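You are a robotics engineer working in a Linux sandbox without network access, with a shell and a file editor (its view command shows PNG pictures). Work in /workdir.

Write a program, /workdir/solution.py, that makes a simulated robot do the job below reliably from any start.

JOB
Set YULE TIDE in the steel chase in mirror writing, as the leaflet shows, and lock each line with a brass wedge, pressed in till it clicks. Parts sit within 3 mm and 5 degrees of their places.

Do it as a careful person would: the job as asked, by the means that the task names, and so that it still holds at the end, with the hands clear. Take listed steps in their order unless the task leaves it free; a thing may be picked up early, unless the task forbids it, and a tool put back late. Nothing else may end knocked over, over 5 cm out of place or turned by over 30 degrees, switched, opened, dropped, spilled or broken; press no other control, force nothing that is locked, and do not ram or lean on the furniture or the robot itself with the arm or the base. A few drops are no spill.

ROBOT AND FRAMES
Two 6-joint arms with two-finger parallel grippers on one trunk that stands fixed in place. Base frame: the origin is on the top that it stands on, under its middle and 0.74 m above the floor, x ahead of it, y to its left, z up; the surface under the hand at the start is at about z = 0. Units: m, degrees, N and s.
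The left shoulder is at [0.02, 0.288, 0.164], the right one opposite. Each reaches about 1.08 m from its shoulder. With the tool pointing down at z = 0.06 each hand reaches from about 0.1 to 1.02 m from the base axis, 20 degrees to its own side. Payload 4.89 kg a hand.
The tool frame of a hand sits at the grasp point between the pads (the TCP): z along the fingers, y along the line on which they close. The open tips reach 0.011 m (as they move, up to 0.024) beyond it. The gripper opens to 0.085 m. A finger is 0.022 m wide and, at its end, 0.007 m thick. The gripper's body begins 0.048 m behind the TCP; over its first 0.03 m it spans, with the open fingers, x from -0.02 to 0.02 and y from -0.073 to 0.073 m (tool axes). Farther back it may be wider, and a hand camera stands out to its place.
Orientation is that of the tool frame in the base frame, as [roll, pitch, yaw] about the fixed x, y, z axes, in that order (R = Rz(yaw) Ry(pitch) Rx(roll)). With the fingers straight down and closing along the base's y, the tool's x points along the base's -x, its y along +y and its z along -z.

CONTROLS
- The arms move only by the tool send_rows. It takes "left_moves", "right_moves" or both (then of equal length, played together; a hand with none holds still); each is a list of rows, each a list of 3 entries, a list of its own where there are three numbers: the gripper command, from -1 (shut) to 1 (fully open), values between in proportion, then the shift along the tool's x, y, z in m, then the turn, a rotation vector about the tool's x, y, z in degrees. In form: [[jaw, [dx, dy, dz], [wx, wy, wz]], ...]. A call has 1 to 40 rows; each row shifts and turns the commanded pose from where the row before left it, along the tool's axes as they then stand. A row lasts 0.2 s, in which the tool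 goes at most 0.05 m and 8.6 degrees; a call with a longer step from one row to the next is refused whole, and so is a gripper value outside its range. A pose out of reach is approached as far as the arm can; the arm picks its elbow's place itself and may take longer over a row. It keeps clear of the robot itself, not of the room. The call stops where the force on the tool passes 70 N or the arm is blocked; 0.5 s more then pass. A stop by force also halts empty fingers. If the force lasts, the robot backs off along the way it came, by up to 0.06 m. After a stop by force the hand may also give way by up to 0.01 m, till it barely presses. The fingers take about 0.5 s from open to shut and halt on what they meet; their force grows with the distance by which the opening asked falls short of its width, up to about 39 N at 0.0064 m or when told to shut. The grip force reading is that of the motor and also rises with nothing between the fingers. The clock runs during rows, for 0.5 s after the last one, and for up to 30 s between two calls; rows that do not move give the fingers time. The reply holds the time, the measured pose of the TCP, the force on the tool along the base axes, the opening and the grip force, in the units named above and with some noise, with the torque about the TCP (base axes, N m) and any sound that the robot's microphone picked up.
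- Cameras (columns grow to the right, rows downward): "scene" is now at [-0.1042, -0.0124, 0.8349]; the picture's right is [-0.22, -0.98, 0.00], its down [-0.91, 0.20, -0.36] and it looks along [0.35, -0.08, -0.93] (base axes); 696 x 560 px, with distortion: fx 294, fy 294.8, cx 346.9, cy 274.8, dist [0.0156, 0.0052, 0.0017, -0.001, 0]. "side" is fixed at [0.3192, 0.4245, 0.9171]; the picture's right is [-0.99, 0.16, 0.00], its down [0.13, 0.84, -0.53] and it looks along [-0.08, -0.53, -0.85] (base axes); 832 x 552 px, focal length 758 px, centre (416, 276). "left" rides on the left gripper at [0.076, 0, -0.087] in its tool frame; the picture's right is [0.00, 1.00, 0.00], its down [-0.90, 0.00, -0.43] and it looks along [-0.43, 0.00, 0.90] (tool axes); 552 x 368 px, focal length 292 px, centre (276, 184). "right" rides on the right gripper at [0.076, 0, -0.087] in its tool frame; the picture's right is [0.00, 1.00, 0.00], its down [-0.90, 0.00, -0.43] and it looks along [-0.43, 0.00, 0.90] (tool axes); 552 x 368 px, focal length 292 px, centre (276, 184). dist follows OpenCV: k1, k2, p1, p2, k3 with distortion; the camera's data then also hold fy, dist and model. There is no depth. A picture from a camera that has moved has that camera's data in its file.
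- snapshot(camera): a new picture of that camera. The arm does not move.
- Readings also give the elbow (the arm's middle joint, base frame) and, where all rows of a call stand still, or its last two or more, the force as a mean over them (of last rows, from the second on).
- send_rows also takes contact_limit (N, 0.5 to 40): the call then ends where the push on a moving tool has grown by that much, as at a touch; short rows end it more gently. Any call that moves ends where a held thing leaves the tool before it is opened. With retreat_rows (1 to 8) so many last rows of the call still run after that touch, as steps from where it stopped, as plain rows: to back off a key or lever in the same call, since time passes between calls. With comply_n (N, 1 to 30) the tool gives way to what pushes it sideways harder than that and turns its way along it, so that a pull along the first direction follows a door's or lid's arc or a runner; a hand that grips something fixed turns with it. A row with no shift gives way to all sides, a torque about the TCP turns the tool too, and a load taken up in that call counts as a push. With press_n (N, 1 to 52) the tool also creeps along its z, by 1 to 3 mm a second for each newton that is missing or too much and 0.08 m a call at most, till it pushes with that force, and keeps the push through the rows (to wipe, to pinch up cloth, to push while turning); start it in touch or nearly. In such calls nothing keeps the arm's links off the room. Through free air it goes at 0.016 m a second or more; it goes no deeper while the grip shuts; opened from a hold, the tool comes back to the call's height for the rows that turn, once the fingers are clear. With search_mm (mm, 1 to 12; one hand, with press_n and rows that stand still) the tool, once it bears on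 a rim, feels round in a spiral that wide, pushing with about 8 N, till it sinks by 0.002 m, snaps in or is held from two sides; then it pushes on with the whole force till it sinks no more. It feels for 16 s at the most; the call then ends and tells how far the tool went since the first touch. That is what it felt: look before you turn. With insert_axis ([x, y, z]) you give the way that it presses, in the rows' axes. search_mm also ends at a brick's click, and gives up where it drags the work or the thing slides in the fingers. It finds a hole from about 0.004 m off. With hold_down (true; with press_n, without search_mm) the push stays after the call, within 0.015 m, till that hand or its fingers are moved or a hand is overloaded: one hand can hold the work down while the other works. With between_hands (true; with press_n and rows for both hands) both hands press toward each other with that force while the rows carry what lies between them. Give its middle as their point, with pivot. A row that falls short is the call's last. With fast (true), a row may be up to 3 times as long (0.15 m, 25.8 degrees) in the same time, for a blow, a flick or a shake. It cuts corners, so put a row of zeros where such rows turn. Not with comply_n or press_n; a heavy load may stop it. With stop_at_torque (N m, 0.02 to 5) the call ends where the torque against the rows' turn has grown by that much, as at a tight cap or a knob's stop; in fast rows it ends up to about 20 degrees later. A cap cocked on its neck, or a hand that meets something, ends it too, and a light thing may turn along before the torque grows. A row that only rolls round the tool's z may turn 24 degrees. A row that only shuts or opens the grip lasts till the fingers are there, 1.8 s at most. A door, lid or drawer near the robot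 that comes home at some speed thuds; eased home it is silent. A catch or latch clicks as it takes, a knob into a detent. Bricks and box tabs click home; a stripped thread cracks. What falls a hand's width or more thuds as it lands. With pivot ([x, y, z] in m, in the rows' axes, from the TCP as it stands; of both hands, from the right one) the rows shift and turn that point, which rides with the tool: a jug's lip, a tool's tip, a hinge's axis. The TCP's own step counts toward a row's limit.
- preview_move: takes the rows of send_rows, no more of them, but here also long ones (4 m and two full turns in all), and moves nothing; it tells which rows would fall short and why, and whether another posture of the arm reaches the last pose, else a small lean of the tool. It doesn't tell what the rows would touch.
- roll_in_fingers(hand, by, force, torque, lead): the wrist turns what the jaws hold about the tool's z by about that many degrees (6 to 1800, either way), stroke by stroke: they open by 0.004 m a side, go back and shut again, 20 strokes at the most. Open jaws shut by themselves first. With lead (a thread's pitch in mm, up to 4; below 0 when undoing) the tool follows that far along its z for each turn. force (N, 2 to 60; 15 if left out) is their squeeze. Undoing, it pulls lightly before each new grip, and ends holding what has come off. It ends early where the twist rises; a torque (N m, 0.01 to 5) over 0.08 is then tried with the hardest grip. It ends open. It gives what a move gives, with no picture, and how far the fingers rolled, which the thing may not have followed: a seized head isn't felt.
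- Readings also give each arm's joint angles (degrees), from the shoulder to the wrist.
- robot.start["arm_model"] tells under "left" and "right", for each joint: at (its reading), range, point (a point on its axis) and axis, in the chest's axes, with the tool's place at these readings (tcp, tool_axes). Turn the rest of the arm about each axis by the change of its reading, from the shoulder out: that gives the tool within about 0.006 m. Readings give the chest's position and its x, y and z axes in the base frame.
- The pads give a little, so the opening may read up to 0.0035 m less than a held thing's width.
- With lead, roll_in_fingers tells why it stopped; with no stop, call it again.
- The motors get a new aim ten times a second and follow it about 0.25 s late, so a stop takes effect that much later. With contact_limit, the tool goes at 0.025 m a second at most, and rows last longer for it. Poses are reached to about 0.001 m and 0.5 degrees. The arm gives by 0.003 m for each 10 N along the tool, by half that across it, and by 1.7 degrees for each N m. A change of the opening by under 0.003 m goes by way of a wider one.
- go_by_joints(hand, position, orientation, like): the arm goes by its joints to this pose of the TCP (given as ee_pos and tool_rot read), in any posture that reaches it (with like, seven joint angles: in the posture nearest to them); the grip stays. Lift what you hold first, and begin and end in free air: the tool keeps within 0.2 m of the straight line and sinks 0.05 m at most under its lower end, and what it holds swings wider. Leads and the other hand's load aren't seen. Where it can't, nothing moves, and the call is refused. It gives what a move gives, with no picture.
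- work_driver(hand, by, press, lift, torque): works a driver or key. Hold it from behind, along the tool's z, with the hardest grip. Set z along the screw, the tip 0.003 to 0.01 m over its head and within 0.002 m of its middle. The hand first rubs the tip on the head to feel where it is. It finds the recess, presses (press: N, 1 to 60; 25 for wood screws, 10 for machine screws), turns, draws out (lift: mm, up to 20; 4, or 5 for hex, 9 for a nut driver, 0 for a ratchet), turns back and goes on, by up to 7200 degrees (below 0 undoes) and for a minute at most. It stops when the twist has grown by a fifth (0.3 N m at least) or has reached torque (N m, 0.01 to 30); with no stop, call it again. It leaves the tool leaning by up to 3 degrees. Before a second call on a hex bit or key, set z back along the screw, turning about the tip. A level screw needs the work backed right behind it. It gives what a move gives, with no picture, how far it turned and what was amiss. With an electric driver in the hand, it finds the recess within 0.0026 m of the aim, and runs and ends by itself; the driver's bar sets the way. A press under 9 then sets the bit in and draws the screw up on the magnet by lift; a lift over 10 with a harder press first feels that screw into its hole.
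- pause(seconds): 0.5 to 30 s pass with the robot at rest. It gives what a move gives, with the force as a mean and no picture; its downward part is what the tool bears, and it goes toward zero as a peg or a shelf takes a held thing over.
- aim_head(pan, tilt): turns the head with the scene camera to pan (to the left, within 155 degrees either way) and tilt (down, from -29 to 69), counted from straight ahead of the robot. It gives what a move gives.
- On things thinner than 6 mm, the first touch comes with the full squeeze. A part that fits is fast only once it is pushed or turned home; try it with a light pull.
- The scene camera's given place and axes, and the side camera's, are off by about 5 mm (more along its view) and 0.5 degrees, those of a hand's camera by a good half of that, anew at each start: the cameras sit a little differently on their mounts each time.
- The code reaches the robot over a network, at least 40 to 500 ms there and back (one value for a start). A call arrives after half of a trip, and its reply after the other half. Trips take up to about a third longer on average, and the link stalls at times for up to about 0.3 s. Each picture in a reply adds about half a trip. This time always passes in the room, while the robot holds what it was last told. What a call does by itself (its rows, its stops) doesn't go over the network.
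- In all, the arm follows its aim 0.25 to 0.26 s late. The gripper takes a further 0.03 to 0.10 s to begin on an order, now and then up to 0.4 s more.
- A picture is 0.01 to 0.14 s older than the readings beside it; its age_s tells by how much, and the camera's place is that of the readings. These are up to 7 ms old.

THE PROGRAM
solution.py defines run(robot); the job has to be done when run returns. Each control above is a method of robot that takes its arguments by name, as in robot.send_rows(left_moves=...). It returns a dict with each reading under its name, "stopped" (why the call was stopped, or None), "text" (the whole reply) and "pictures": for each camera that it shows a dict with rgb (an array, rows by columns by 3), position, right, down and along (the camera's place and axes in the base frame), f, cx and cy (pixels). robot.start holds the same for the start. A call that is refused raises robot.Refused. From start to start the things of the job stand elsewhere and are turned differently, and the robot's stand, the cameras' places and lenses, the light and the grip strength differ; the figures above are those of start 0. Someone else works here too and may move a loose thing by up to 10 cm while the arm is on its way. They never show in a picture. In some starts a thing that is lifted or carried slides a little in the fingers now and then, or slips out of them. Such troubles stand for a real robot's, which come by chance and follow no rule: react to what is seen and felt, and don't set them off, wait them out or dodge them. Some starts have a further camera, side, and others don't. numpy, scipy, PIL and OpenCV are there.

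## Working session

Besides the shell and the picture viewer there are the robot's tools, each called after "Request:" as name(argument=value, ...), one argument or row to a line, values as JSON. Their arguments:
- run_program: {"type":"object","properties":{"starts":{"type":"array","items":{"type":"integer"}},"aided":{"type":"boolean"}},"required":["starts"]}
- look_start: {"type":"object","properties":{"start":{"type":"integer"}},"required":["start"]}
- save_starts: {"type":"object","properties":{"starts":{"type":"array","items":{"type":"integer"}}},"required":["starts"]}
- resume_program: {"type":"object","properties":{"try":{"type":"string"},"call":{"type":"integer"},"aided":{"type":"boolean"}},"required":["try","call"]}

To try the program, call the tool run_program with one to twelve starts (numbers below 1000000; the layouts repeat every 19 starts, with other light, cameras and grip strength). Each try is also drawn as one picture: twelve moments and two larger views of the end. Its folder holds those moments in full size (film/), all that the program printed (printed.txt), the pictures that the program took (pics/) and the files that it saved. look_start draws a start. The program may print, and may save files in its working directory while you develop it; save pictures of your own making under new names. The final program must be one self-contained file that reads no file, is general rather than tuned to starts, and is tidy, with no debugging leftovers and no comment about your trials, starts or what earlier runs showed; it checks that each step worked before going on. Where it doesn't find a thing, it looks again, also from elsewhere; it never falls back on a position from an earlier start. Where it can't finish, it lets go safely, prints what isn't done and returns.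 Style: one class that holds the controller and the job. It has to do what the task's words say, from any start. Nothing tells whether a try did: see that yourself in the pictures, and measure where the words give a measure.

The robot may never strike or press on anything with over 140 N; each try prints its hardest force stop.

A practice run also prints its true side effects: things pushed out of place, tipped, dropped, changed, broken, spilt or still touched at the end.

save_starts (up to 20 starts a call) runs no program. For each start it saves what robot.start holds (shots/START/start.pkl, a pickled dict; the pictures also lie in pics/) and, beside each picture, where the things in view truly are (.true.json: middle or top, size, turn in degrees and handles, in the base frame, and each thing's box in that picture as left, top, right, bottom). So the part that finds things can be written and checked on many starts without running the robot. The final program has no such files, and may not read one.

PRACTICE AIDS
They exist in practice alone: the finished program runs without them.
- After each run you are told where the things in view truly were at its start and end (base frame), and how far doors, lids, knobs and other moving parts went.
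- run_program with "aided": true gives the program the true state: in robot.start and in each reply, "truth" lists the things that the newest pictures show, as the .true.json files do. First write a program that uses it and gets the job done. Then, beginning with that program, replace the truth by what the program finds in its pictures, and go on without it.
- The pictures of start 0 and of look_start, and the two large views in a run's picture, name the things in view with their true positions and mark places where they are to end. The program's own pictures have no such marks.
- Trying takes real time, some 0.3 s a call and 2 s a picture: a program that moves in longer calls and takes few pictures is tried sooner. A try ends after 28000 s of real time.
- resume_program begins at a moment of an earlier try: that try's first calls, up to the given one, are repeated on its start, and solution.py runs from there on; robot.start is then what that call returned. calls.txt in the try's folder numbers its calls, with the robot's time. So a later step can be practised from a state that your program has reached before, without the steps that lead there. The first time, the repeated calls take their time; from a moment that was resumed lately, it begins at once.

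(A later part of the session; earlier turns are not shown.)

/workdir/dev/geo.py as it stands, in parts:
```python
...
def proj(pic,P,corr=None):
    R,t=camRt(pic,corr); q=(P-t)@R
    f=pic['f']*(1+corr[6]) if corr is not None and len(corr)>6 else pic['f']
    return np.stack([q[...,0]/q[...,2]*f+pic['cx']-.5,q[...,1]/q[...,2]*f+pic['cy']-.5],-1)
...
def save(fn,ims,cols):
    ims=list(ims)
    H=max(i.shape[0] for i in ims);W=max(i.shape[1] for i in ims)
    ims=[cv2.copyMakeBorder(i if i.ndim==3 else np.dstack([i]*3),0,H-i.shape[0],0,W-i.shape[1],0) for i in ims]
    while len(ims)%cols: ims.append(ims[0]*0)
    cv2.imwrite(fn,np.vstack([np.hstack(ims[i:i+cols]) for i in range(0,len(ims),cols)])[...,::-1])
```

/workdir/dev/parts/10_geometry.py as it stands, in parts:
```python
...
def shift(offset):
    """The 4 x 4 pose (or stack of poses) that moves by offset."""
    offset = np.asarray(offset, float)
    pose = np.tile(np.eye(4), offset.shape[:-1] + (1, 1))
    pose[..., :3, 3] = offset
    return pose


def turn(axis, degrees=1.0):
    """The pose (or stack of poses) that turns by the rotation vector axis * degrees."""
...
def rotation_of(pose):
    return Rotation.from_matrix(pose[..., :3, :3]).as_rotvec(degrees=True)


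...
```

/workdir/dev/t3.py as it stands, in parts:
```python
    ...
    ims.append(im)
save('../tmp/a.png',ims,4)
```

Request:
run_program(
  starts=[10,11,12,13,14,15,16,17,18,20,25,27],
  aided=true,
)

```text
start 10: the program ran to its end; ended at 168 s after 133 calls; force stops 0; side effects: none; picture: runs/011_start10/film.png
truly, at the start (base frame, m): letter y block middle [0.202, 0.142, 0.017], turned -34.0 degrees; letter u block middle [0.237, -0.254, 0.021], turned 111.0 degrees; letter l block middle [0.453, 0.15, 0.021], turned 19.0 degrees; letter e block middle [0.314, -0.2, 0.021], turned 163.0 degrees; letter t block middle [0.184, -0.019, 0.012], turned 50.0 degrees; letter i block middle [0.445, 0.254, 0.021], turned 156.0 degrees; letter d block middle [0.334, 0.256, 0.021], turned 177.0 degrees; letter e block middle [0.365, 0.193, 0.021], turned 92.0 degrees; brass wedge middle [0.488, -0.015, 0.019], turned -160.0 degrees; brass wedge middle [0.16, -0.304, 0.01], turned 89.0 degrees; type leaflet middle [0.625, 0.005, 0.133], turned -90.0 degrees; red t-shirt middle [0.45, 0.429, 0.039]; white shirt tray middle [0.455, 0.425, 0.025], turned -90.0 degrees; letter v block middle [0.45, -0.225, 0.021], turned -85.0 degrees; letter f block middle [0.37, -0.145, 0.021], turned -87.0 degrees; type project board middle [0.365, 0.005, 0.005], turned -90.0 degrees
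truly, at the end (base frame, m): letter y block middle [0.202, 0.142, 0.017], turned -34.0 degrees; letter u block middle [0.237, -0.254, 0.021], turned 111.0 degrees; letter l block middle [0.453, 0.15, 0.021], turned 19.0 degrees; letter e block middle [0.314, -0.2, 0.021], turned 163.0 degrees; letter t block middle [0.184, -0.019, 0.012], turned 50.0 degrees; letter i block middle [0.445, 0.254, 0.021], turned 156.0 degrees; letter d block middle [0.334, 0.256, 0.021], turned 177.0 degrees; letter e block middle [0.365, 0.193, 0.021], turned 92.0 degrees; brass wedge middle [0.488, -0.015, 0.019], turned -160.0 degrees; brass wedge middle [0.16, -0.304, 0.01], turned 89.0 degrees; letter f block middle [0.37, -0.145, 0.021], turned -87.0 degrees; red t-shirt middle [0.45, 0.429, 0.039]; letter v block middle [0.45, -0.225, 0.021], turned -85.0 degrees; white shirt tray middle [0.455, 0.425, 0.025], turned -90.0 degrees; blue t-shirt middle [0.459, -0.41, 0.038]; grey shirt tray middle [0.455, -0.415, 0.025], turned -90.0 degrees
SHORT right [ 0.0009 -0.0003 -0.0006] 18
PREVIEW right 132
PREVIEW right 133
pictures 39 clock 166.8 real 184.6091332435608

start 11: the program ran to its end; ended at 157 s after 138 calls; force stops 0; side effects: none; picture: runs/011_start11/film.png
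truly, at the start (base frame, m): letter y block middle [0.394, 0.053, 0.021], turned 22.0 degrees; letter u block middle [0.197, -0.36, 0.017], turned -141.0 degrees; letter l block middle [0.373, 0.2, 0.021], turned 162.0 degrees; letter e block middle [0.135, -0.136, 0.012], turned -114.0 degrees; letter t block middle [0.421, -0.041, 0.021], turned 148.0 degrees; letter i block middle [0.453, 0.23, 0.021], turned 34.0 degrees; letter d block middle [0.32, 0.078, 0.021], turned -108.0 degrees; letter e block middle [0.238, 0.246, 0.021], turned 120.0 degrees; brass wedge middle [0.249, -0.206, 0.019], turned 21.0 degrees; brass wedge middle [0.129, -0.263, 0.01], turned -137.0 degrees; type leaflet middle [0.575, -0.045, 0.133], turned -90.0 degrees; red t-shirt middle [0.4, 0.379, 0.039]; white shirt tray middle [0.405, 0.375, 0.025], turned -90.0 degrees; letter v block middle [0.4, -0.275, 0.021], turned -85.0 degrees; letter f block middle [0.32, -0.195, 0.021], turned -87.0 degrees; blue t-shirt middle [0.409, -0.46, 0.038]
truly, at the end (base frame, m): letter y block middle [0.394, 0.053, 0.021], turned 22.0 degrees; letter u block middle [0.197, -0.36, 0.017], turned -141.0 degrees; letter l block middle [0.373, 0.2, 0.021], turned 162.0 degrees; letter e block middle [0.135, -0.136, 0.012], turned -114.0 degrees; letter t block middle [0.421, -0.041, 0.021], turned 148.0 degrees; letter i block middle [0.453, 0.23, 0.021], turned 34.0 degrees; letter d block middle [0.32, 0.078, 0.021], turned -108.0 degrees; letter e block middle [0.238, 0.246, 0.021], turned 120.0 degrees; brass wedge middle [0.249, -0.206, 0.019], turned 21.0 degrees; brass wedge middle [0.129, -0.263, 0.01], turned -137.0 degrees; letter f block middle [0.32, -0.195, 0.021], turned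 -87.0 degrees; blue t-shirt middle [0.409, -0.46, 0.038]; letter v block middle [0.4, -0.275, 0.021], turned -85.0 degrees; grey shirt tray middle [0.405, -0.465, 0.025], turned -90.0 degrees; red t-shirt middle [0.4, 0.379, 0.039]; white shirt tray middle [0.405, 0.375, 0.025], turned -90.0 degrees
SHORT right [0.0027 0.0036 0.0009] 21
SHORT right [-0.0014 -0.0039 -0.0016] 30
SHORT right [ 0.001   0.0016 -0.0037] 36
SHORT left [-0.0065 -0.0011  0.0007] 56
SHORT left [ 0.004  -0.0001 -0.0004] 62
SHORT right [-0.0022 -0.0015 -0.0038] 115
SHORT right [0.0011 0.0026 0.0031] 116
PREVIEW right 130
pictures 39 clock 157.2 real 174.50924491882324

start 12: the program ran to its end; ended at 168 s after 131 calls; force stops 0; side effects: none; picture: runs/011_start12/film.png
truly, at the start (base frame, m): letter y block middle [0.437, 0.086, 0.021], turned 77.0 degrees; letter u block middle [0.306, -0.268, 0.021], turned 118.0 degrees; letter l block middle [0.178, 0.276, 0.021], turned -37.0 degrees; letter e block middle [0.372, -0.281, 0.021], turned -92.0 degrees; letter t block middle [0.112, -0.085, 0.012], turned -69.0 degrees; letter i block middle [0.14, 0.049, 0.012], turned -43.0 degrees; letter d block middle [0.451, 0.282, 0.021], turned -139.0 degrees; letter e block middle [0.375, 0.279, 0.021], turned -168.0 degrees; brass wedge middle [0.33, 0.129, 0.019], turned 116.0 degrees; brass wedge middle [0.432, -0.076, 0.019], turned -94.0 degrees; type leaflet middle [0.575, 0.005, 0.133], turned -90.0 degrees; red t-shirt middle [0.4, 0.429, 0.039]; letter v block middle [0.4, -0.225, 0.021], turned -85.0 degrees; white shirt tray middle [0.405, 0.425, 0.025], turned -90.0 degrees; letter f block middle [0.32, -0.145, 0.021], turned -87.0 degrees;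 type project board middle [0.315, 0.005, 0.005], turned -90.0 degrees
truly, at the end (base frame, m): letter y block middle [0.437, 0.086, 0.021], turned 77.0 degrees; letter u block middle [0.306, -0.268, 0.021], turned 118.0 degrees; letter l block middle [0.178, 0.276, 0.021], turned -37.0 degrees; letter e block middle [0.372, -0.281, 0.021], turned -92.0 degrees; letter t block middle [0.112, -0.085, 0.012], turned -69.0 degrees; letter i block middle [0.14, 0.049, 0.012], turned -43.0 degrees; letter d block middle [0.451, 0.282, 0.021], turned -139.0 degrees; letter e block middle [0.375, 0.279, 0.021], turned -168.0 degrees; brass wedge middle [0.33, 0.129, 0.019], turned 116.0 degrees; brass wedge middle [0.432, -0.076, 0.019], turned -94.0 degrees; letter f block middle [0.32, -0.145, 0.021], turned -87.0 degrees; letter v block middle [0.4, -0.225, 0.021], turned -85.0 degrees; type project board middle [0.315, 0.005, 0.005], turned -90.0 degrees; steel type chase middle [0.27, 0.005, 0.016], turned -90.0 degrees; red t-shirt middle [0.4, 0.429, 0.039]; blue t-shirt middle [0.409, -0.41, 0.038]
pictures 38 clock 167.1 real 187.09247994422913

start 13: the program ran to its end; ended at 203 s after 140 calls; force stops 0; side effects: none; picture: runs/011_start13/film.png
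truly, at the start (base frame, m): letter y block middle [0.276, 0.236, 0.012], turned 98.0 degrees; letter u block middle [0.463, -0.274, 0.021], turned 88.0 degrees; letter l block middle [0.429, -0.105, 0.021], turned 32.0 degrees; letter e block middle [0.445, -0.185, 0.021], turned 45.0 degrees; letter t block middle [0.207, -0.226, 0.018], turned 171.0 degrees; letter i block middle [0.483, 0.108, 0.021], turned 74.0 degrees; letter d block middle [0.179, -0.007, 0.012], turned -15.0 degrees; letter e block middle [0.456, -0.01, 0.021], turned 173.0 degrees; brass wedge middle [0.195, -0.161, 0.008], turned -173.0 degrees; brass wedge middle [0.282, -0.222, 0.019], turned -85.0 degrees; type leaflet middle [0.625, -0.095, 0.133], turned -90.0 degrees; blue t-shirt middle [0.459, -0.51, 0.038]; red t-shirt middle [0.45, 0.329, 0.039]; grey shirt tray middle [0.455, -0.515, 0.025], turned -90.0 degrees; white shirt tray middle [0.455, 0.325, 0.025], turned -90.0 degrees; letter v block middle [0.45, -0.325, 0.021], turned -85.0 degrees
truly, at the end (base frame, m): letter y block middle [0.276, 0.236, 0.012], turned 98.0 degrees; letter u block middle [0.463, -0.274, 0.021], turned 88.0 degrees; letter l block middle [0.429, -0.105, 0.021], turned 32.0 degrees; letter e block middle [0.445, -0.185, 0.021], turned 45.0 degrees; letter t block middle [0.207, -0.226, 0.018], turned 171.0 degrees; letter i block middle [0.483, 0.108, 0.021], turned 74.0 degrees; letter d block middle [0.179, -0.007, 0.012], turned -15.0 degrees; letter e block middle [0.456, -0.01, 0.021], turned 173.0 degrees; brass wedge middle [0.195, -0.161, 0.008], turned -173.0 degrees; brass wedge middle [0.282, -0.222, 0.019], turned -85.0 degrees; letter f block middle [0.37, -0.245, 0.021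], turned -87.0 degrees; steel type chase middle [0.32, -0.095, 0.016], turned -90.0 degrees; type project board middle [0.365, -0.095, 0.005], turned -90.0 degrees; letter v block middle [0.45, -0.325, 0.021], turned -85.0 degrees; red t-shirt middle [0.45, 0.329, 0.039]; white shirt tray middle [0.455, 0.325, 0.025], turned -90.0 degrees
SHORT right [-0.0138  0.001   0.0016] 18
SHORT left [-0.0021 -0.004   0.0023] 50
SHORT left [ 0.0034  0.0022 -0.0026] 53
SHORT left [-0.002   0.0028  0.0034] 62
pictures 42 clock 202.3 real 209.45216512680054

start 14: the program ran to its end; ended at 152 s after 128 calls; force stops 0; side effects: none; picture: runs/011_start14/film.png
truly, at the start (base frame, m): letter y block middle [0.349, 0.172, 0.021], turned 20.0 degrees; letter u block middle [0.152, -0.204, 0.012], turned -132.0 degrees; letter l block middle [0.41, 0.145, 0.021], turned -126.0 degrees; letter e block middle [0.467, -0.088, 0.021], turned 108.0 degrees; letter t block middle [0.479, 0.094, 0.021], turned 110.0 degrees; letter i block middle [0.343, 0.291, 0.021], turned 171.0 degrees; letter d block middle [0.274, 0.267, 0.021], turned 179.0 degrees; letter e block middle [0.22, 0.148, 0.021], turned 99.0 degrees; brass wedge middle [0.247, -0.233, 0.019], turned -53.0 degrees; brass wedge middle [0.223, -0.14, 0.019], turned -19.0 degrees; type leaflet middle [0.625, 0.005, 0.133], turned -90.0 degrees; red t-shirt middle [0.45, 0.429, 0.039]; letter v block middle [0.45, -0.225, 0.021], turned -85.0 degrees; white shirt tray middle [0.455, 0.425, 0.025], turned -90.0 degrees; letter f block middle [0.37, -0.145, 0.021], turned -87.0 degrees; type project board middle [0.365, 0.005, 0.005], turned -90.0 degrees
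truly, at the end (base frame, m): letter y block middle [0.349, 0.172, 0.021], turned 20.0 degrees; letter u block middle [0.152, -0.204, 0.012], turned -132.0 degrees; letter l block middle [0.41, 0.145, 0.021], turned -126.0 degrees; letter e block middle [0.467, -0.088, 0.021], turned 108.0 degrees; letter t block middle [0.479, 0.094, 0.021], turned 110.0 degrees; letter i block middle [0.343, 0.291, 0.021], turned 171.0 degrees; letter d block middle [0.274, 0.267, 0.021], turned 179.0 degrees; letter e block middle [0.22, 0.148, 0.021], turned 99.0 degrees; brass wedge middle [0.247, -0.233, 0.019], turned -53.0 degrees; brass wedge middle [0.223, -0.14, 0.019], turned -19.0 degrees; letter f block middle [0.37, -0.145, 0.021], turned -87.0 degrees; letter v block middle [0.45, -0.225, 0.021], turned -85.0 degrees; steel type chase middle [0.32, 0.005, 0.016], turned -90.0 degrees; blue t-shirt middle [0.459, -0.41, 0.038]; red t-shirt middle [0.45, 0.429, 0.039]; grey shirt tray middle [0.455, -0.415, 0.025], turned -90.0 degrees
SHORT left [0.0007 0.0042 0.0024] 11
SHORT right [ 0.0013  0.0038 -0.0005] 18
SHORT right [ 0.0029 -0.0053 -0.0034] 24
SHORT right [-0.0047  0.002   0.0033] 27
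SHORT right [ 0.0015 -0.0003 -0.0045] 30
SHORT left [-0.0016 -0.0051  0.0002] 50
SHORT left [ 0.0006  0.0023 -0.0041] 53
SHORT left [-0.0042  0.0015  0.0037] 59
SHORT left [ 0.0028 -0.0039  0.0004] 62
SHORT left [ 0.001   0.0007 -0.0038] 65
SHORT right [ 0.0014  0.0034 -0.0038] 94
SHORT right [-0.0009 -0.0026  0.0032] 97
SHORT right [ 0.0038  0.0013 -0.0013] 106
SHORT right [-0.0041 -0.0022  0.0022] 109
pictures 38 clock 152.1 real 178.12286758422852

start 15: the program ran to its end; ended at 159 s after 138 calls; force stops 0; side effects: none; picture: runs/011_start15/film.png
truly, at the start (base frame, m): letter y block middle [0.24, 0.277, 0.021], turned -171.0 degrees; letter u block middle [0.437, -0.06, 0.021], turned -92.0 degrees; letter l block middle [0.489, 0.281, 0.021], turned 71.0 degrees; letter e block middle [0.355, -0.212, 0.021], turned 135.0 degrees; letter t block middle [0.276, -0.231, 0.021], turned 2.0 degrees; letter i block middle [0.369, 0.228, 0.021], turned -62.0 degrees; letter d block middle [0.202, 0.002, 0.017], turned 179.0 degrees; letter e block middle [0.24, 0.219, 0.021], turned 73.0 degrees; brass wedge middle [0.247, -0.288, 0.019], turned 91.0 degrees; brass wedge middle [0.431, 0.004, 0.019], turned 144.0 degrees; letter v block middle [0.45, -0.225, 0.021], turned -85.0 degrees; type leaflet middle [0.625, 0.005, 0.133], turned -90.0 degrees; letter f block middle [0.37, -0.145, 0.021], turned -87.0 degrees; blue t-shirt middle [0.459, -0.41, 0.038]; red t-shirt middle [0.45, 0.429, 0.039]; white shirt tray middle [0.455, 0.425, 0.025], turned -90.0 degrees
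truly, at the end (base frame, m): letter y block middle [0.24, 0.277, 0.021], turned -171.0 degrees; letter u block middle [0.437, -0.06, 0.021], turned -92.0 degrees; letter l block middle [0.489, 0.281, 0.021], turned 71.0 degrees; letter e block middle [0.352, -0.254, 0.021], turned 139.0 degrees; letter t block middle [0.276, -0.231, 0.021], turned 2.0 degrees; letter i block middle [0.369, 0.228, 0.021], turned -62.0 degrees; letter d block middle [0.202, 0.002, 0.017], turned 179.0 degrees; letter e block middle [0.24, 0.219, 0.021], turned 73.0 degrees; brass wedge middle [0.247, -0.288, 0.019], turned 91.0 degrees; brass wedge middle [0.431, 0.004, 0.019], turned 144.0 degrees; letter f block middle [0.37, -0.145, 0.021], turned -87.0 degrees; letter v block middle [0.45, -0.225, 0.021], turned -85.0 degrees; blue t-shirt middle [0.459, -0.41, 0.038]; grey shirt tray middle [0.455, -0.415, 0.025], turned -90.0 degrees; red t-shirt middle [0.45, 0.429, 0.039]; white shirt tray middle [0.455, 0.425, 0.025], turned -90.0 degrees
PREVIEW right 135
pictures 41 clock 158.6 real 184.58664894104004

start 16: the program ran to its end; ended at 191 s after 144 calls; force stops 0; side effects: none; picture: runs/011_start16/film.png
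truly, at the start (base frame, m): letter y block middle [0.335, 0.251, 0.021], turned -114.0 degrees; letter u block middle [0.289, -0.274, 0.021], turned -95.0 degrees; letter l block middle [0.166, 0.258, 0.021], turned -174.0 degrees; letter e block middle [0.277, -0.206, 0.021], turned 95.0 degrees; letter t block middle [0.088, 0.017, 0.012], turned -29.0 degrees; letter i block middle [0.414, 0.057, 0.021], turned 73.0 degrees; letter d block middle [0.232, 0.317, 0.017], turned 49.0 degrees; letter e block middle [0.136, 0.117, 0.012], turned -9.0 degrees; brass wedge middle [0.142, -0.076, 0.01], turned 17.0 degrees; brass wedge middle [0.146, -0.136, 0.008], turned 3.0 degrees; red t-shirt middle [0.4, 0.429, 0.039]; white shirt tray middle [0.405, 0.425, 0.025], turned -90.0 degrees; type leaflet middle [0.58, -0.019, 0.133], turned -90.0 degrees; type project board middle [0.315, 0.005, 0.005], turned -90.0 degrees; steel type chase middle [0.27, 0.005, 0.016], turned -90.0 degrees; letter p block middle [0.23, 0.155, 0.021], turned -96.0 degrees
truly, at the end (base frame, m): letter y block middle [0.335, 0.251, 0.021], turned -114.0 degrees; letter u block middle [0.289, -0.274, 0.021], turned -95.0 degrees; letter l block middle [0.166, 0.258, 0.021], turned -174.0 degrees; letter e block middle [0.277, -0.206, 0.021], turned 95.0 degrees; letter t block middle [0.088, 0.017, 0.012], turned -29.0 degrees; letter i block middle [0.414, 0.057, 0.021], turned 73.0 degrees; letter d block middle [0.232, 0.317, 0.017], turned 49.0 degrees; letter e block middle [0.136, 0.117, 0.012], turned -9.0 degrees; brass wedge middle [0.142, -0.076, 0.01], turned 17.0 degrees; brass wedge middle [0.146, -0.136, 0.008], turned 3.0 degrees; letter f block middle [0.32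, -0.145, 0.021], turned -87.0 degrees; steel type chase middle [0.27, 0.005, 0.016], turned -90.0 degrees; type project board middle [0.315, 0.005, 0.005], turned -90.0 degrees; letter v block middle [0.4, -0.225, 0.021], turned -85.0 degrees; red t-shirt middle [0.4, 0.429, 0.039]; white shirt tray middle [0.405, 0.425, 0.025], turned -90.0 degrees
SHORT right [ 0.0002 -0.0031  0.0035] 6
SHORT right [ 0.0017  0.002  -0.0047] 13
SHORT right [-0.0019 -0.0025 -0.0034] 18
SHORT right [ 0.002   0.0042 -0.0002] 27
SHORT right [-0.002  -0.0046  0.0015] 30
PREVIEW left 95
pictures 40 clock 190.5 real 209.09134244918823

start 17: the program ran to its end; ended at 157 s after 132 calls; force stops 0; side effects: none; picture: runs/011_start17/film.png
truly, at the start (base frame, m): letter y block middle [0.115, 0.159, 0.012], turned -25.0 degrees; letter u block middle [0.198, -0.304, 0.021], turned 68.0 degrees; letter l block middle [0.078, 0.071, 0.012], turned -137.0 degrees; letter e block middle [0.335, -0.328, 0.021], turned 141.0 degrees; letter t block middle [0.431, 0.04, 0.021], turned 62.0 degrees; letter i block middle [0.287, 0.215, 0.021], turned 57.0 degrees; letter d block middle [0.385, -0.033, 0.021], turned 158.0 degrees; letter e block middle [0.387, 0.17, 0.021], turned 131.0 degrees; brass wedge middle [0.448, -0.134, 0.019], turned 163.0 degrees; brass wedge middle [0.237, -0.192, 0.019], turned 13.0 degrees; type leaflet middle [0.575, -0.045, 0.133], turned -90.0 degrees; red t-shirt middle [0.4, 0.379, 0.039]; letter v block middle [0.4, -0.275, 0.021], turned -85.0 degrees; white shirt tray middle [0.405, 0.375, 0.025], turned -90.0 degrees; letter f block middle [0.32, -0.195, 0.021], turned -87.0 degrees; type project board middle [0.315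, -0.045, 0.005], turned -90.0 degrees
truly, at the end (base frame, m): letter y block middle [0.115, 0.159, 0.012], turned -25.0 degrees; letter u block middle [0.198, -0.304, 0.021], turned 68.0 degrees; letter l block middle [0.078, 0.071, 0.012], turned -137.0 degrees; letter e block middle [0.335, -0.328, 0.021], turned 141.0 degrees; letter t block middle [0.431, 0.04, 0.021], turned 62.0 degrees; letter i block middle [0.287, 0.215, 0.021], turned 57.0 degrees; letter d block middle [0.385, -0.033, 0.021], turned 158.0 degrees; letter e block middle [0.387, 0.17, 0.021], turned 131.0 degrees; brass wedge middle [0.448, -0.134, 0.019], turned 163.0 degrees; brass wedge middle [0.237, -0.192, 0.019], turned 13.0 degrees; letter f block middle [0.32, -0.195, 0.021], turned -87.0 degrees; steel type chase middle [0.27, -0.045, 0.016], turned -90.0 degrees; letter v block middle [0.4, -0.275, 0.021], turned -85.0 degrees; type project board middle [0.315, -0.045, 0.005], turned -90.0 degrees; red t-shirt middle [0.4, 0.379, 0.039]; white shirt tray middle [0.405, 0.375, 0.025], turned -90.0 degrees
SHORT right [-0.0003  0.0002 -0.    ] 18
SHORT right [-0.0042 -0.0002 -0.0001] 24
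SHORT right [ 0.0054 -0.0004 -0.0009] 27
SHORT right [-0.0026  0.0012 -0.0039] 48
SHORT left [-0.0051  0.0005 -0.0035] 59
SHORT left [ 0.0034 -0.0014  0.0052] 62
pictures 38 clock 157.1 real 177.7957911491394

start 18: the program ran to its end; ended at 201 s after 154 calls; force stops 0; side effects: none; picture: runs/011_start18/film.png
truly, at the start (base frame, m): letter y block middle [0.434, -0.072, 0.021], turned 117.0 degrees; letter u block middle [0.094, -0.284, 0.012], turned 12.0 degrees; letter l block middle [0.135, 0.121, 0.012], turned -118.0 degrees; letter e block middle [0.403, -0.181, 0.021], turned 176.0 degrees; letter t block middle [0.211, -0.398, 0.018], turned -66.0 degrees; letter i block middle [0.255, 0.121, 0.021], turned -59.0 degrees; letter d block middle [0.309, 0.033, 0.021], turned 176.0 degrees; letter e block middle [0.414, 0.175, 0.021], turned -141.0 degrees; brass wedge middle [0.21, -0.296, 0.019], turned 27.0 degrees; brass wedge middle [0.131, -0.105, 0.01], turned -89.0 degrees; type leaflet middle [0.575, -0.095, 0.133], turned -90.0 degrees; blue t-shirt middle [0.409, -0.509, 0.038]; grey shirt tray middle [0.405, -0.515, 0.025], turned -90.0 degrees; type project board middle [0.315, -0.095, 0.005], turned -90.0 degrees; steel type chase middle [0.27, -0.095, 0.016], turned -90.0 degrees; letter p block middle [0.23, 0.055, 0.021], turned -96.0 degrees
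truly, at the end (base frame, m): letter y block middle [0.434, -0.072, 0.021], turned 117.0 degrees; letter u block middle [0.094, -0.284, 0.012], turned 12.0 degrees; letter l block middle [0.135, 0.121, 0.012], turned -118.0 degrees; letter e block middle [0.403, -0.181, 0.021], turned 176.0 degrees; letter t block middle [0.211, -0.398, 0.018], turned -66.0 degrees; letter i block middle [0.255, 0.121, 0.021], turned -59.0 degrees; letter d block middle [0.309, 0.033, 0.021], turned 176.0 degrees; letter e block middle [0.414, 0.175, 0.021], turned -141.0 degrees; brass wedge middle [0.21, -0.296, 0.019], turned 27.0 degrees; brass wedge middle [0.131, -0.105, 0.01], turned -89.0 degrees; letter f block middle [0.32, -0.245, 0.021], turned -87.0 degrees; letter v block middle [0.4, -0.325, 0.021], turned -85.0 degrees; blue t-shirt middle [0.409, -0.509, 0.038]; grey shirt tray middle [0.405, -0.515, 0.025], turned -90.0 degrees; red t-shirt middle [0.4, 0.329, 0.039]; white shirt tray middle [0.405, 0.325, 0.025], turned -90.0 degrees
SHORT right [ 0.0009 -0.0024 -0.0005] 18
no cal right -90
SHORT left [ 0.0174 -0.0121 -0.001 ] 80
SHORT left [-0.0019 -0.0033 -0.005 ] 82
SHORT left [-0.0499 -0.0136  0.0159] 85
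SHORT left [-0.0006 -0.0117 -0.0072] 87
PREVIEW right 145
PREVIEW right 151
pictures 43 clock 200.9 real 224.62296104431152

start 20: the program ran to its end; ended at 156 s after 130 calls; force stops 0; side effects: none; picture: runs/011_start20/film.png
truly, at the start (base frame, m): letter y block middle [0.443, 0.052, 0.021], turned 94.0 degrees; letter u block middle [0.127, -0.086, 0.012], turned -178.0 degrees; letter l block middle [0.225, 0.346, 0.021], turned 142.0 degrees; letter e block middle [0.29, -0.022, 0.021], turned 1.0 degrees; letter t block middle [0.152, 0.007, 0.012], turned 41.0 degrees; letter i block middle [0.328, 0.215, 0.021], turned -91.0 degrees; letter d block middle [0.184, 0.192, 0.012], turned 112.0 degrees; letter e block middle [0.464, 0.145, 0.021], turned -115.0 degrees; brass wedge middle [0.282, -0.131, 0.019], turned 91.0 degrees; brass wedge middle [0.2, 0.078, 0.015], turned -120.0 degrees; type leaflet middle [0.625, 0.105, 0.133], turned -90.0 degrees; letter v block middle [0.45, -0.125, 0.021], turned -85.0 degrees; red t-shirt middle [0.45, 0.529, 0.039]; letter f block middle [0.37, -0.045, 0.021], turned -87.0 degrees; white shirt tray middle [0.455, 0.525, 0.025], turned -90.0 degrees; type project board middle [0.365, 0.105, 0.005], turned -90.0 degrees
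truly, at the end (base frame, m): letter y block middle [0.443, 0.052, 0.021], turned 94.0 degrees; letter u block middle [0.127, -0.086, 0.012], turned -178.0 degrees; letter l block middle [0.225, 0.346, 0.021], turned 142.0 degrees; letter e block middle [0.29, -0.022, 0.021], turned 1.0 degrees; letter t block middle [0.152, 0.007, 0.012], turned 41.0 degrees; letter i block middle [0.328, 0.215, 0.021], turned -91.0 degrees; letter d block middle [0.184, 0.192, 0.012], turned 112.0 degrees; letter e block middle [0.464, 0.145, 0.021], turned -115.0 degrees; brass wedge middle [0.282, -0.131, 0.019], turned 91.0 degrees; brass wedge middle [0.2, 0.078, 0.015], turned -120.0 degrees; letter f block middle [0.37, -0.045, 0.021], turned -87.0 degrees; letter v block middle [0.45, -0.125, 0.021], turned -85.0 degrees; blue t-shirt middle [0.459, -0.31, 0.038]; grey shirt tray middle [0.455, -0.315, 0.025], turned -90.0 degrees; steel type chase middle [0.32, 0.105, 0.016], turned -90.0 degrees; type project board middle [0.365, 0.105, 0.005], turned -90.0 degrees
SHORT right [-0.0046  0.0004  0.0002] 6
SHORT left [-0.0017  0.0018 -0.0037] 8
SHORT left [ 0.0012 -0.0025 -0.0039] 11
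SHORT right [ 0.0014  0.0031 -0.0045] 13
SHORT left [-0.0017  0.0007  0.0052] 16
SHORT right [-0.0003 -0.0003  0.0035] 18
SHORT right [-0.0053 -0.0029  0.0018] 27
SHORT right [ 0.004   0.0017 -0.0008] 30
SHORT left [ 0.0005 -0.0009 -0.0044] 50
SHORT left [-0.0017 -0.0043  0.0034] 56
SHORT left [0.0035 0.0014 0.0023] 62
SHORT left [-0.      0.0004 -0.0052] 65
pictures 38 clock 155.8 real 175.33167147636414

start 25: the program ran to its end; ended at 170 s after 130 calls; force stops 0; side effects: none; picture: runs/011_start25/film.png
truly, at the start (base frame, m): letter y block middle [0.503, 0.332, 0.021], turned -175.0 degrees; letter u block middle [0.126, -0.081, 0.012], turned -29.0 degrees; letter l block middle [0.182, 0.132, 0.012], turned -20.0 degrees; letter e block middle [0.488, 0.058, 0.021], turned -153.0 degrees; letter t block middle [0.126, -0.153, 0.012], turned -101.0 degrees; letter i block middle [0.216, 0.032, 0.021], turned -175.0 degrees; letter d block middle [0.455, 0.213, 0.021], turned -82.0 degrees; letter e block middle [0.462, 0.269, 0.021], turned -2.0 degrees; brass wedge middle [0.427, 0.064, 0.019], turned 102.0 degrees; brass wedge middle [0.335, -0.171, 0.019], turned -73.0 degrees; red t-shirt middle [0.45, 0.479, 0.039]; type leaflet middle [0.625, 0.055, 0.133], turned -90.0 degrees; white shirt tray middle [0.455, 0.475, 0.025], turned -90.0 degrees; letter v block middle [0.45, -0.175, 0.021], turned -85.0 degrees; letter f block middle [0.37, -0.095, 0.021], turned -87.0 degrees; type project board middle [0.365, 0.055, 0.005], turned -90.0 degrees
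truly, at the end (base frame, m): letter y block middle [0.503, 0.332, 0.021], turned -175.0 degrees; letter u block middle [0.126, -0.081, 0.012], turned -29.0 degrees; letter l block middle [0.182, 0.132, 0.012], turned -20.0 degrees; letter e block middle [0.488, 0.058, 0.021], turned -153.0 degrees; letter t block middle [0.126, -0.153, 0.012], turned -101.0 degrees; letter i block middle [0.216, 0.032, 0.021], turned -175.0 degrees; letter d block middle [0.455, 0.213, 0.021], turned -82.0 degrees; letter e block middle [0.462, 0.269, 0.021], turned -2.0 degrees; brass wedge middle [0.427, 0.064, 0.019], turned 102.0 degrees; brass wedge middle [0.335, -0.171, 0.019], turned -73.0 degrees; letter f block middle [0.37, -0.095, 0.021], turned -87.0 degrees; letter v block middle [0.45, -0.175, 0.021], turned -85.0 degrees; blue t-shirt middle [0.459, -0.36, 0.038]; grey shirt tray middle [0.455, -0.365, 0.025], turned -90.0 degrees; steel type chase middle [0.32, 0.055, 0.016], turned -90.0 degrees; type project board middle [0.365, 0.055, 0.005], turned -90.0 degrees
SHORT right [0.0029 0.0005 0.0042] 6
SHORT left [-0.0028 -0.0035  0.0006] 8
SHORT left [ 0.0015  0.0038 -0.0055] 11
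SHORT right [-0.0026 -0.0023 -0.0058] 13
SHORT right [-0.0022  0.0028 -0.003 ] 18
SHORT left [ 0.0004 -0.0037 -0.0036] 53
SHORT left [-0.0031  0.0009  0.0033] 59
SHORT left [-0.0001 -0.0023  0.0035] 94
pictures 38 clock 169.9 real 185.5220649242401

start 27: the program ran to its end; ended at 185 s after 154 calls; force stops 0; side effects: none; picture: runs/011_start27/film.png
truly, at the start (base frame, m): letter y block middle [0.434, -0.05, 0.021], turned -83.0 degrees; letter u block middle [0.24, -0.314, 0.021], turned -159.0 degrees; letter l block middle [0.197, -0.167, 0.012], turned -166.0 degrees; letter e block middle [0.428, -0.225, 0.021], turned 173.0 degrees; letter t block middle [0.207, 0.053, 0.018], turned -98.0 degrees; letter i block middle [0.468, 0.143, 0.021], turned 159.0 degrees; letter d block middle [0.203, 0.151, 0.018], turned -30.0 degrees; letter e block middle [0.392, 0.146, 0.021], turned 79.0 degrees; brass wedge middle [0.444, -0.13, 0.019], turned -26.0 degrees; brass wedge middle [0.217, -0.409, 0.008], turned 83.0 degrees; letter v block middle [0.45, -0.325, 0.021], turned -85.0 degrees; blue t-shirt middle [0.459, -0.51, 0.038]; type leaflet middle [0.625, -0.095, 0.133], turned -90.0 degrees; grey shirt tray middle [0.455, -0.515, 0.025], turned -90.0 degrees; letter f block middle [0.37, -0.245, 0.021], turned -87.0 degrees; red t-shirt middle [0.45, 0.329, 0.039]
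truly, at the end (base frame, m): letter y block middle [0.434, -0.05, 0.021], turned -83.0 degrees; letter u block middle [0.24, -0.314, 0.021], turned -159.0 degrees; letter l block middle [0.197, -0.167, 0.012], turned -166.0 degrees; letter e block middle [0.428, -0.225, 0.021], turned 173.0 degrees; letter t block middle [0.207, 0.053, 0.018], turned -98.0 degrees; letter i block middle [0.468, 0.143, 0.021], turned 159.0 degrees; letter d block middle [0.203, 0.151, 0.018], turned -30.0 degrees; letter e block middle [0.392, 0.146, 0.021], turned 79.0 degrees; brass wedge middle [0.444, -0.13, 0.019], turned -26.0 degrees; brass wedge middle [0.217, -0.409, 0.008], turned 83.0 degrees; letter f block middle [0.37, -0.245, 0.021], turned -87.0 degrees; letter v block middle [0.45, -0.325, 0.021], turned -85.0 degrees; blue t-shirt middle [0.459, -0.51, 0.038]; grey shirt tray middle [0.455, -0.515, 0.025], turned -90.0 degrees; red t-shirt middle [0.45, 0.329, 0.039]; steel type chase middle [0.32, -0.095, 0.016], turned -90.0 degrees
SHORT right [-0.0002  0.0014  0.0006] 18
SHORT left [-0.0011 -0.003  -0.0029] 50
SHORT left [0.001  0.0041 0.0026] 53
SHORT left [-0.0001 -0.0003 -0.0036] 86
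SHORT left [ 0.0088  0.055  -0.0114] 108
SHORT left [ 0.0122  0.0156 -0.011 ] 110
PREVIEW right 149
PREVIEW right 150
pictures 44 clock 184.4 real 204.55841207504272
```

```bash
cd /workdir/dev && cat > t6.py <<'E'
import pickle,sys
for f in ('00_head','10_geometry','20_robot'): exec(open(f'/workdir/dev/parts/{f}.py').read())
np.set_printoptions(suppress=True,precision=1,linewidth=160)
def tool(r,h):
    T=shift(r[h+'_ee_pos']);T[:3,:3]=Rotation.from_euler('xyz',r[h+'_tool_rot'],degrees=True).as_matrix();return T
C=pickle.load(open(f'../runs/{sys.argv[1]}/calls.pkl','rb'))
last=C[0][2]; cmd={h:tool(last,h) for h in SIDE}
for i,(n,kw,r) in enumerate(C):
    if n=='send_rows':
        h='left' if 'left_moves' in kw else 'right'
        D=np.eye(4)
        for j,d,w in kw[h+'_moves']: D=D@shift(d)@turn(w)
        cmd[h]=cmd[h]@D; m=tool(r,h); a=tool(last,h)@D
        if int(sys.argv[2])<=i<=int(sys.argv[3]): print(i,h[0],len(kw[h+'_moves']),round(r['clock']-last['clock'],1),'acc',(m-cmd[h])[:3,3]*1e3,rotation_of(inv(cmd[h])@m),'rel',(m-a)[:3,3]*1e3,rotation_of(inv(a)@m),[l for l in r['text'].split('\n') if not l.startswith(('left_','right_','chest','head','clock','truth'))],r['stopped'], r[h+'_joint angles'] if len(sys.argv)>4 else '')
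        last=r
    if n=='snapshot' and int(sys.argv[2])<=i<=int(sys.argv[3]):
        h=kw['camera'];p=r['pictures'][h];print('   snap',(p['position']-(cmd[h]@CAMERA)[:3,3])*1e3,(p['position']-(tool(last,h)@CAMERA)[:3,3])*1e3,p['age_s'])
E
python t6.py 011_start14 0 40; python t6.py 011_start13 15 21; python t6.py 011_start27 105 111 j;python t6.py 011_start18 78 88 j; python - <<'E'
import pickle
d=pickle.load(open('/workdir/shots/1/start.pkl','rb'))
print(d['arm_model']['right']['range'])
E
```

```text
1 l 1 0.9 acc [0. 0. 0.] [0. 0. 0.] rel [0. 0. 0.] [0. 0. 0.] ["left joints allow a turn about the tool's z of: [170.0, -170.0]"] None 
2 r 2 1.0 acc [ 0.  1. -1.] [0. 0. 0.] rel [ 0.   1.1 -1.1] [0. 0. 0.] ["right joints allow a turn about the tool's z of: [150.0, -190.0]"] None 
4 l 3 1.4 acc [-0.  -0.2 -2.3] [ 0.1 -0.2  0. ] rel [-0.  -0.2 -2.3] [ 0.1 -0.2  0. ] ["left joints allow a turn about the tool's z of: [160.0, -180.0]"] None 
6 r 8 2.3 acc [-1.1 -1.6  2. ] [-0.3 -0.2 -0. ] rel [-1.3 -2.6  3.1] [-0.3 -0.2 -0. ] ["right joints allow a turn about the tool's z of: [180.0, -160.0]"] None 
8 l 6 1.9 acc [-2.  -2.2 -2.5] [-0.3 -0.2  0. ] rel [-2.2 -1.9 -0.2] [-0.3 -0.2  0. ] ["left joints allow a turn about the tool's z of: [190.0, -150.0]"] None 
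   snap [-3.6 -2.4 -2.1] [-1.1  0.3  0.5] 0.066
11 l 6 2.2 acc [-0.2  3.   0.9] [ 0.5  0.2 -0.2] rel [1.4 5.5 2. ] [ 0.7  0.5 -0.3] ["left joints allow a turn about the tool's z of: [160.0, -180.0]"] None 
13 r 6 2.0 acc [-2.2 -1.4  0.5] [ 0.4  0.1 -0. ] rel [-1.1  0.4 -1.5] [ 0.4  0.1 -0. ] ["right joints allow a turn about the tool's z of: [150.0, -190.0]"] None 
   snap [-3.7 -1.3  0.1] [-1.7 -0.5 -0.4] 0.086
16 l 1 1.1 acc [-1.1  2.3 -0.3] [0.3 0.2 0.1] rel [-0.8 -0.5 -1. ] [0.1 0.1 0.3] ["left joints allow a turn about the tool's z of: [160.0, -180.0]"] None 
18 r 8 2.4 acc [-0.1  3.1  0.3] [ 0.1  0.4 -0.2] rel [1.9 4.2 1.1] [ 0.   0.1 -0.1] ["right joints allow a turn about the tool's z of: [160.0, -180.0]", 'the right wrist leant on something, up to 38 N', 'hardest press of base, trunk or arm so far: 33 N'] None 
   snap [-0.4  3.1 -0.4] [-1.   0.2 -1.1] 0.062
21 r 7 3.1 acc [ 0.3  2.4 -0.9] [0.1 0.1 0.1] rel [-0.8 -0.6 -1.5] [ 0.  -0.3  0.3] ["right joints allow a turn about the tool's z of: [180.0, -160.0]", 'the right wrist leant on something, up to 24 N', 'hardest press of base, trunk or arm so far: 33 N'] None 
   snap [-0.9  2.8 -1.6] [-1.3  0.1 -0.8] 0.078
24 r 6 3.1 acc [ 3.6 -3.5 -2.2] [ 0.1 -0.1 -0.2] rel [ 3.3 -6.  -1.6] [-0.  -0.2 -0.3] ["right joints allow a turn about the tool's z of: [190.0, -150.0]", 'hardest press of base, trunk or arm so far: 33 N'] None 
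   snap [ 2.  -3.7 -2.9] [-1.4  0.  -0.6] 0.094
27 r 5 2.0 acc [-1.7 -1.1  1.3] [0. 0. 0.] rel [-4.7  2.   3.3] [-0.   0.1  0.3] ["right joints allow a turn about the tool's z of: [170.0, -170.0]", 'hardest press of base, trunk or arm so far: 33 N'] None 
   snap [-3.7 -1.5  0.9] [-2.  -0.5 -0.4] 0.073
30 r 5 2.0 acc [-0.2 -1.3 -3.1] [-0.1 -0.2  0.3] rel [ 1.5 -0.3 -4.5] [-0.1 -0.2  0.3] ["right joints allow a turn about the tool's z of: [170.0, -180.0]", 'hardest press of base, trunk or arm so far: 33 N'] None 
   snap [-1.8 -0.7 -3.7] [-1.2  0.3 -0.5] 0.09
33 r 4 1.7 acc [ 0.4 -2.2 -1. ] [ 0.5 -0.2  0.1] rel [-0.3 -1.1  2.4] [ 0.6 -0.  -0.2] ["right joints allow a turn about the tool's z of: [140.0, -200.0]", 'hardest press of base, trunk or arm so far: 33 N'] None 
   snap [-1.9 -1.7 -1.7] [-1.9 -0.4 -0.6] 0.073
36 r 7 2.6 acc [-1.5 -1.1  1.3] [ 0.1 -0.1  0.1] rel [-1.8  0.6  1.5] [-0.4  0.1 -0. ] ["right joints allow a turn about the tool's z of: [150.0, -190.0]", 'hardest press of base, trunk or arm so far: 33 N'] None 
   snap [-3.3 -0.8  0.6] [-1.7  0.  -0.6] 0.079
39 r 14 3.7 acc [ 1.4 -0.1 -1. ] [0.1 0.1 0. ] rel [ 2.8  1.1 -1.9] [0.2 0.2 0. ] ["right joints allow a turn about the tool's z of: [50.0, -290.0]", 'hardest press of base, trunk or arm so far: 33 N'] None 
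   snap [ 0.6  0.2 -1.5] [-1.   0.4 -0.6] 0.061
16 l 2 1.9 acc [ 1.3 -0.6 -0. ] [-0.1 -0.1  0.1] rel [ 1.  -1.1  0.6] [-0.1  0.   0. ] ["left joints allow a turn about the tool's z of: [170.0, -170.0]"] None 
18 r 8 3.8 acc [-14.7   1.3   2.7] [-0.   0.8  0. ] rel [-13.5   1.6   1.3] [-0.1  0.8 -0.1] ["right joints allow a turn about the tool's z of: [170.0, -180.0]", 'the right wrist leant on something, up to 44 N', 'hardest press of base, trunk or arm so far: 44 N', 'stops so far: 1', 'stopped in row 8 (right hand): the arm was blocked (hand on something outside); the commanded pose is now the measured one'] stopped in row 8 (right hand): the arm was blocked (hand on something outside); the commanded pose is now the measured one 
   snap [-12.4   1.5   2.9] [ 1.   0.3 -0.6] 0.037
21 r 7 3.6 acc [-11.6   1.4   3.7] [0.1 1.1 0.1] rel [3.1 0.1 1. ] [0.1 0.3 0.1] ["right joints allow a turn about the tool's z of: [190.0, -150.0]", 'hardest press of base, trunk or arm so far: 44 N', 'stops so far: 1'] None 
105 l 7 2.3 acc [-2.7  0.4 -1.7] [0.3 0.5 0.4] rel [-0.6  0.7 -0.1] [-0.  -0.1  0.2] ["left joints allow a turn about the tool's z of: [300.0, -50.0]", 'hardest press of base, trunk or arm so far: 33 N', 'stops so far: 2'] None [34.8, -19.3, 0.0, 146.6, 133.0, 81.9, 124.9]
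   snap [-3.   0.4 -0.9] [ 0.7 -0.8  0.2] 0.051
108 l 14 1.5 acc [  6.3  54.9 -12.6] [ -4.6  21.6 -81.6] rel [  9.4  54.4 -11.4] [ -5.4  21.5 -81.9] ["left joints allow a turn about the tool's z of: [290.0, -50.0]", 'the left forearm leant on something, up to 56 N', 'hardest press of base, trunk or arm so far: 41 N', 'stops so far: 3', 'stopped in row 3 (left hand): the arm was blocked; the commanded pose is now the measured one'] stopped in row 3 (left hand): the arm was blocked; the commanded pose is now the measured one [37.2, -18.2, 0.0, 146.0, 134.8, 83.9, 118.5]
110 l 11 2.0 acc [38.6 34.7 -8.3] [ -12.7   43.7 -145.1] rel [ 12.2  15.6 -11. ] [ -2.9  22.6 -63.8] ["left joints allow a turn about the tool's z of: [290.0, -50.0]", 'the left forearm leant on something, up to 43 N', 'hardest press of base, trunk or arm so far: 41 N', 'stops so far: 4', 'stopped in row 2 (left hand): the arm was blocked (forearm on something outside); the commanded pose is now the measured one'] stopped in row 2 (left hand): the arm was blocked (forearm on something outside); the commanded pose is now the measured one [40.0, -15.5, 0.0, 144.4, 136.3, 85.2, 118.4]
   snap [-1.1  2.8  1.7] [-0.4 -0.1  0.7] 0.034
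80 l 13 5.0 acc [ 16.8 -10.3  -0. ] [-0.4  0.  -1.8] rel [ 17.6 -12.1  -1.5] [-0.9  0.2 -1.7] ["left joints allow a turn about the tool's z of: [200.0, -140.0]", 'the left forearm leant on something, up to 64 N', 'hardest press of base, trunk or arm so far: 34 N', 'stops so far: 2', 'stopped in row 13 (left hand): the arm was blocked (forearm on something outside); the commanded pose is now the measured one'] stopped in row 13 (left hand): the arm was blocked (forearm on something outside); the commanded pose is now the measured one [61.4, -8.9, 0.0, 142.2, 137.2, 93.0, 33.1]
82 l 7 2.4 acc [ 14.1 -12.9  -4.9] [-0.6  1.6  2.4] rel [-1.9 -3.3 -5. ] [0.2 1.8 4.1] ["left joints allow a turn about the tool's z of: [250.0, -90.0]", 'the left forearm leant on something, up to 78 N', 'hardest press of base, trunk or arm so far: 73 N', 'stops so far: 3', 'stopped in row 7 (left hand): the arm was blocked (forearm on something outside); the commanded pose is now the measured one'] stopped in row 7 (left hand): the arm was blocked (forearm on something outside); the commanded pose is now the measured one [67.1, -10.0, 0.0, 140.8, 133.6, 108.0, 77.6]
   snap [14.3 -9.6 -1.5] [-0.8  0.7  0.6] 0.027
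85 l 19 1.8 acc [-35.9 -28.1   9.6] [ -22.7   -0.6 -116.8] rel [-49.9 -13.6  15.9] [ -24.4   -2.5 -118.8] ["left joints allow a turn about the tool's z of: [240.0, -110.0]", 'the left forearm leant on something, up to 61 N', 'hardest press of base, trunk or arm so far: 73 N', 'stops so far: 4', 'stopped in row 3 (left hand): the arm was blocked (forearm on something outside); the commanded pose is now the measured one'] stopped in row 3 (left hand): the arm was blocked (forearm on something outside); the commanded pose is now the measured one [65.2, -10.2, 0.0, 141.3, 134.1, 106.1, 65.5]
87 l 1 2.3 acc [-36.  -38.3   2.5] [ -22.9    0.1 -116.6] rel [ -0.6 -11.7  -7.2] [-0.5  0.2  0.2] ["left joints allow a turn about the tool's z of: [240.0, -100.0]", 'the left forearm leant on something, up to 70 N', 'hardest press of base, trunk or arm so far: 73 N', 'stops so far: 5', 'stopped in row 1 (left hand): the arm was blocked (forearm on something outside); the commanded pose is now the measured one'] stopped in row 1 (left hand): the arm was blocked (forearm on something outside); the commanded pose is now the measured one [66.2, -8.2, 0.0, 139.2, 133.2, 106.2, 66.6]
88 l 19 4.4 acc [17.8 12.8 11.4] [ -52.5   -3.7 -106.6] rel [ 0.7 -0.5  0.6] [-0.1  0.   0. ] ["left joints allow a turn about the tool's z of: [80.0, -260.0]", 'hardest press of base, trunk or arm so far: 73 N', 'stops so far: 5'] None [32.3, -19.3, 0.0, 145.7, 127.4, 70.1, -87.5]
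[[-170.0, 170.0], [-95.0, 112.0], [0.0, 0.0], [2.0, 164.0], [-66.0, 273.0], [-170.0, 170.0], [-175.0, 175.0]]
```

```bash
cd /workdir/dev && cat > data.py <<'E'
import pickle,glob,numpy as np
RUNS={int(p.split('start')[-1].split('/')[0]):p for p in sorted(glob.glob('/workdir/runs/0[01][019]_start*/log.pkl')) if p.split('/')[3][:3] in('009','010','011')}
def load(s):
    D=pickle.load(open(RUNS[s],'rb'))
    if 'c' not in D: D['c']=np.array([0.27,-0.045,0])
    return D
E
python - <<'E'
from geo import *
from data import *
ims=[]
for s in sorted(RUNS):
    D=load(s)
    for t in D['things']:
        if t.get('tilt',0)>60 or (t.get('tilt',0)>5 and 'wedge' in t['name']):
            V=[l for l in D['log'] if l['tag'][0]=='close' and l['tag'][2]==tuple(t['centre'])]
            row=[]
            for l in V[:4]:
                uv=proj(l['pic'],np.array(t['centre']));c=cv2.getRectSubPix(l['pic']['rgb'],(110,110),tuple(uv))
                c=cv2.resize(c,None,fx=2,fy=2,interpolation=cv2.INTER_CUBIC);cv2.putText(c,f"{s} {t['name'][6:9]} {t['tilt']}",(3,14),0,0.5,(255,255,255),1);row.append(c)
            ims+=row+[row[0]*0]*(4-len(row))
save('../tmp/a.png',ims,8)
E
```

```text
(no output)
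```

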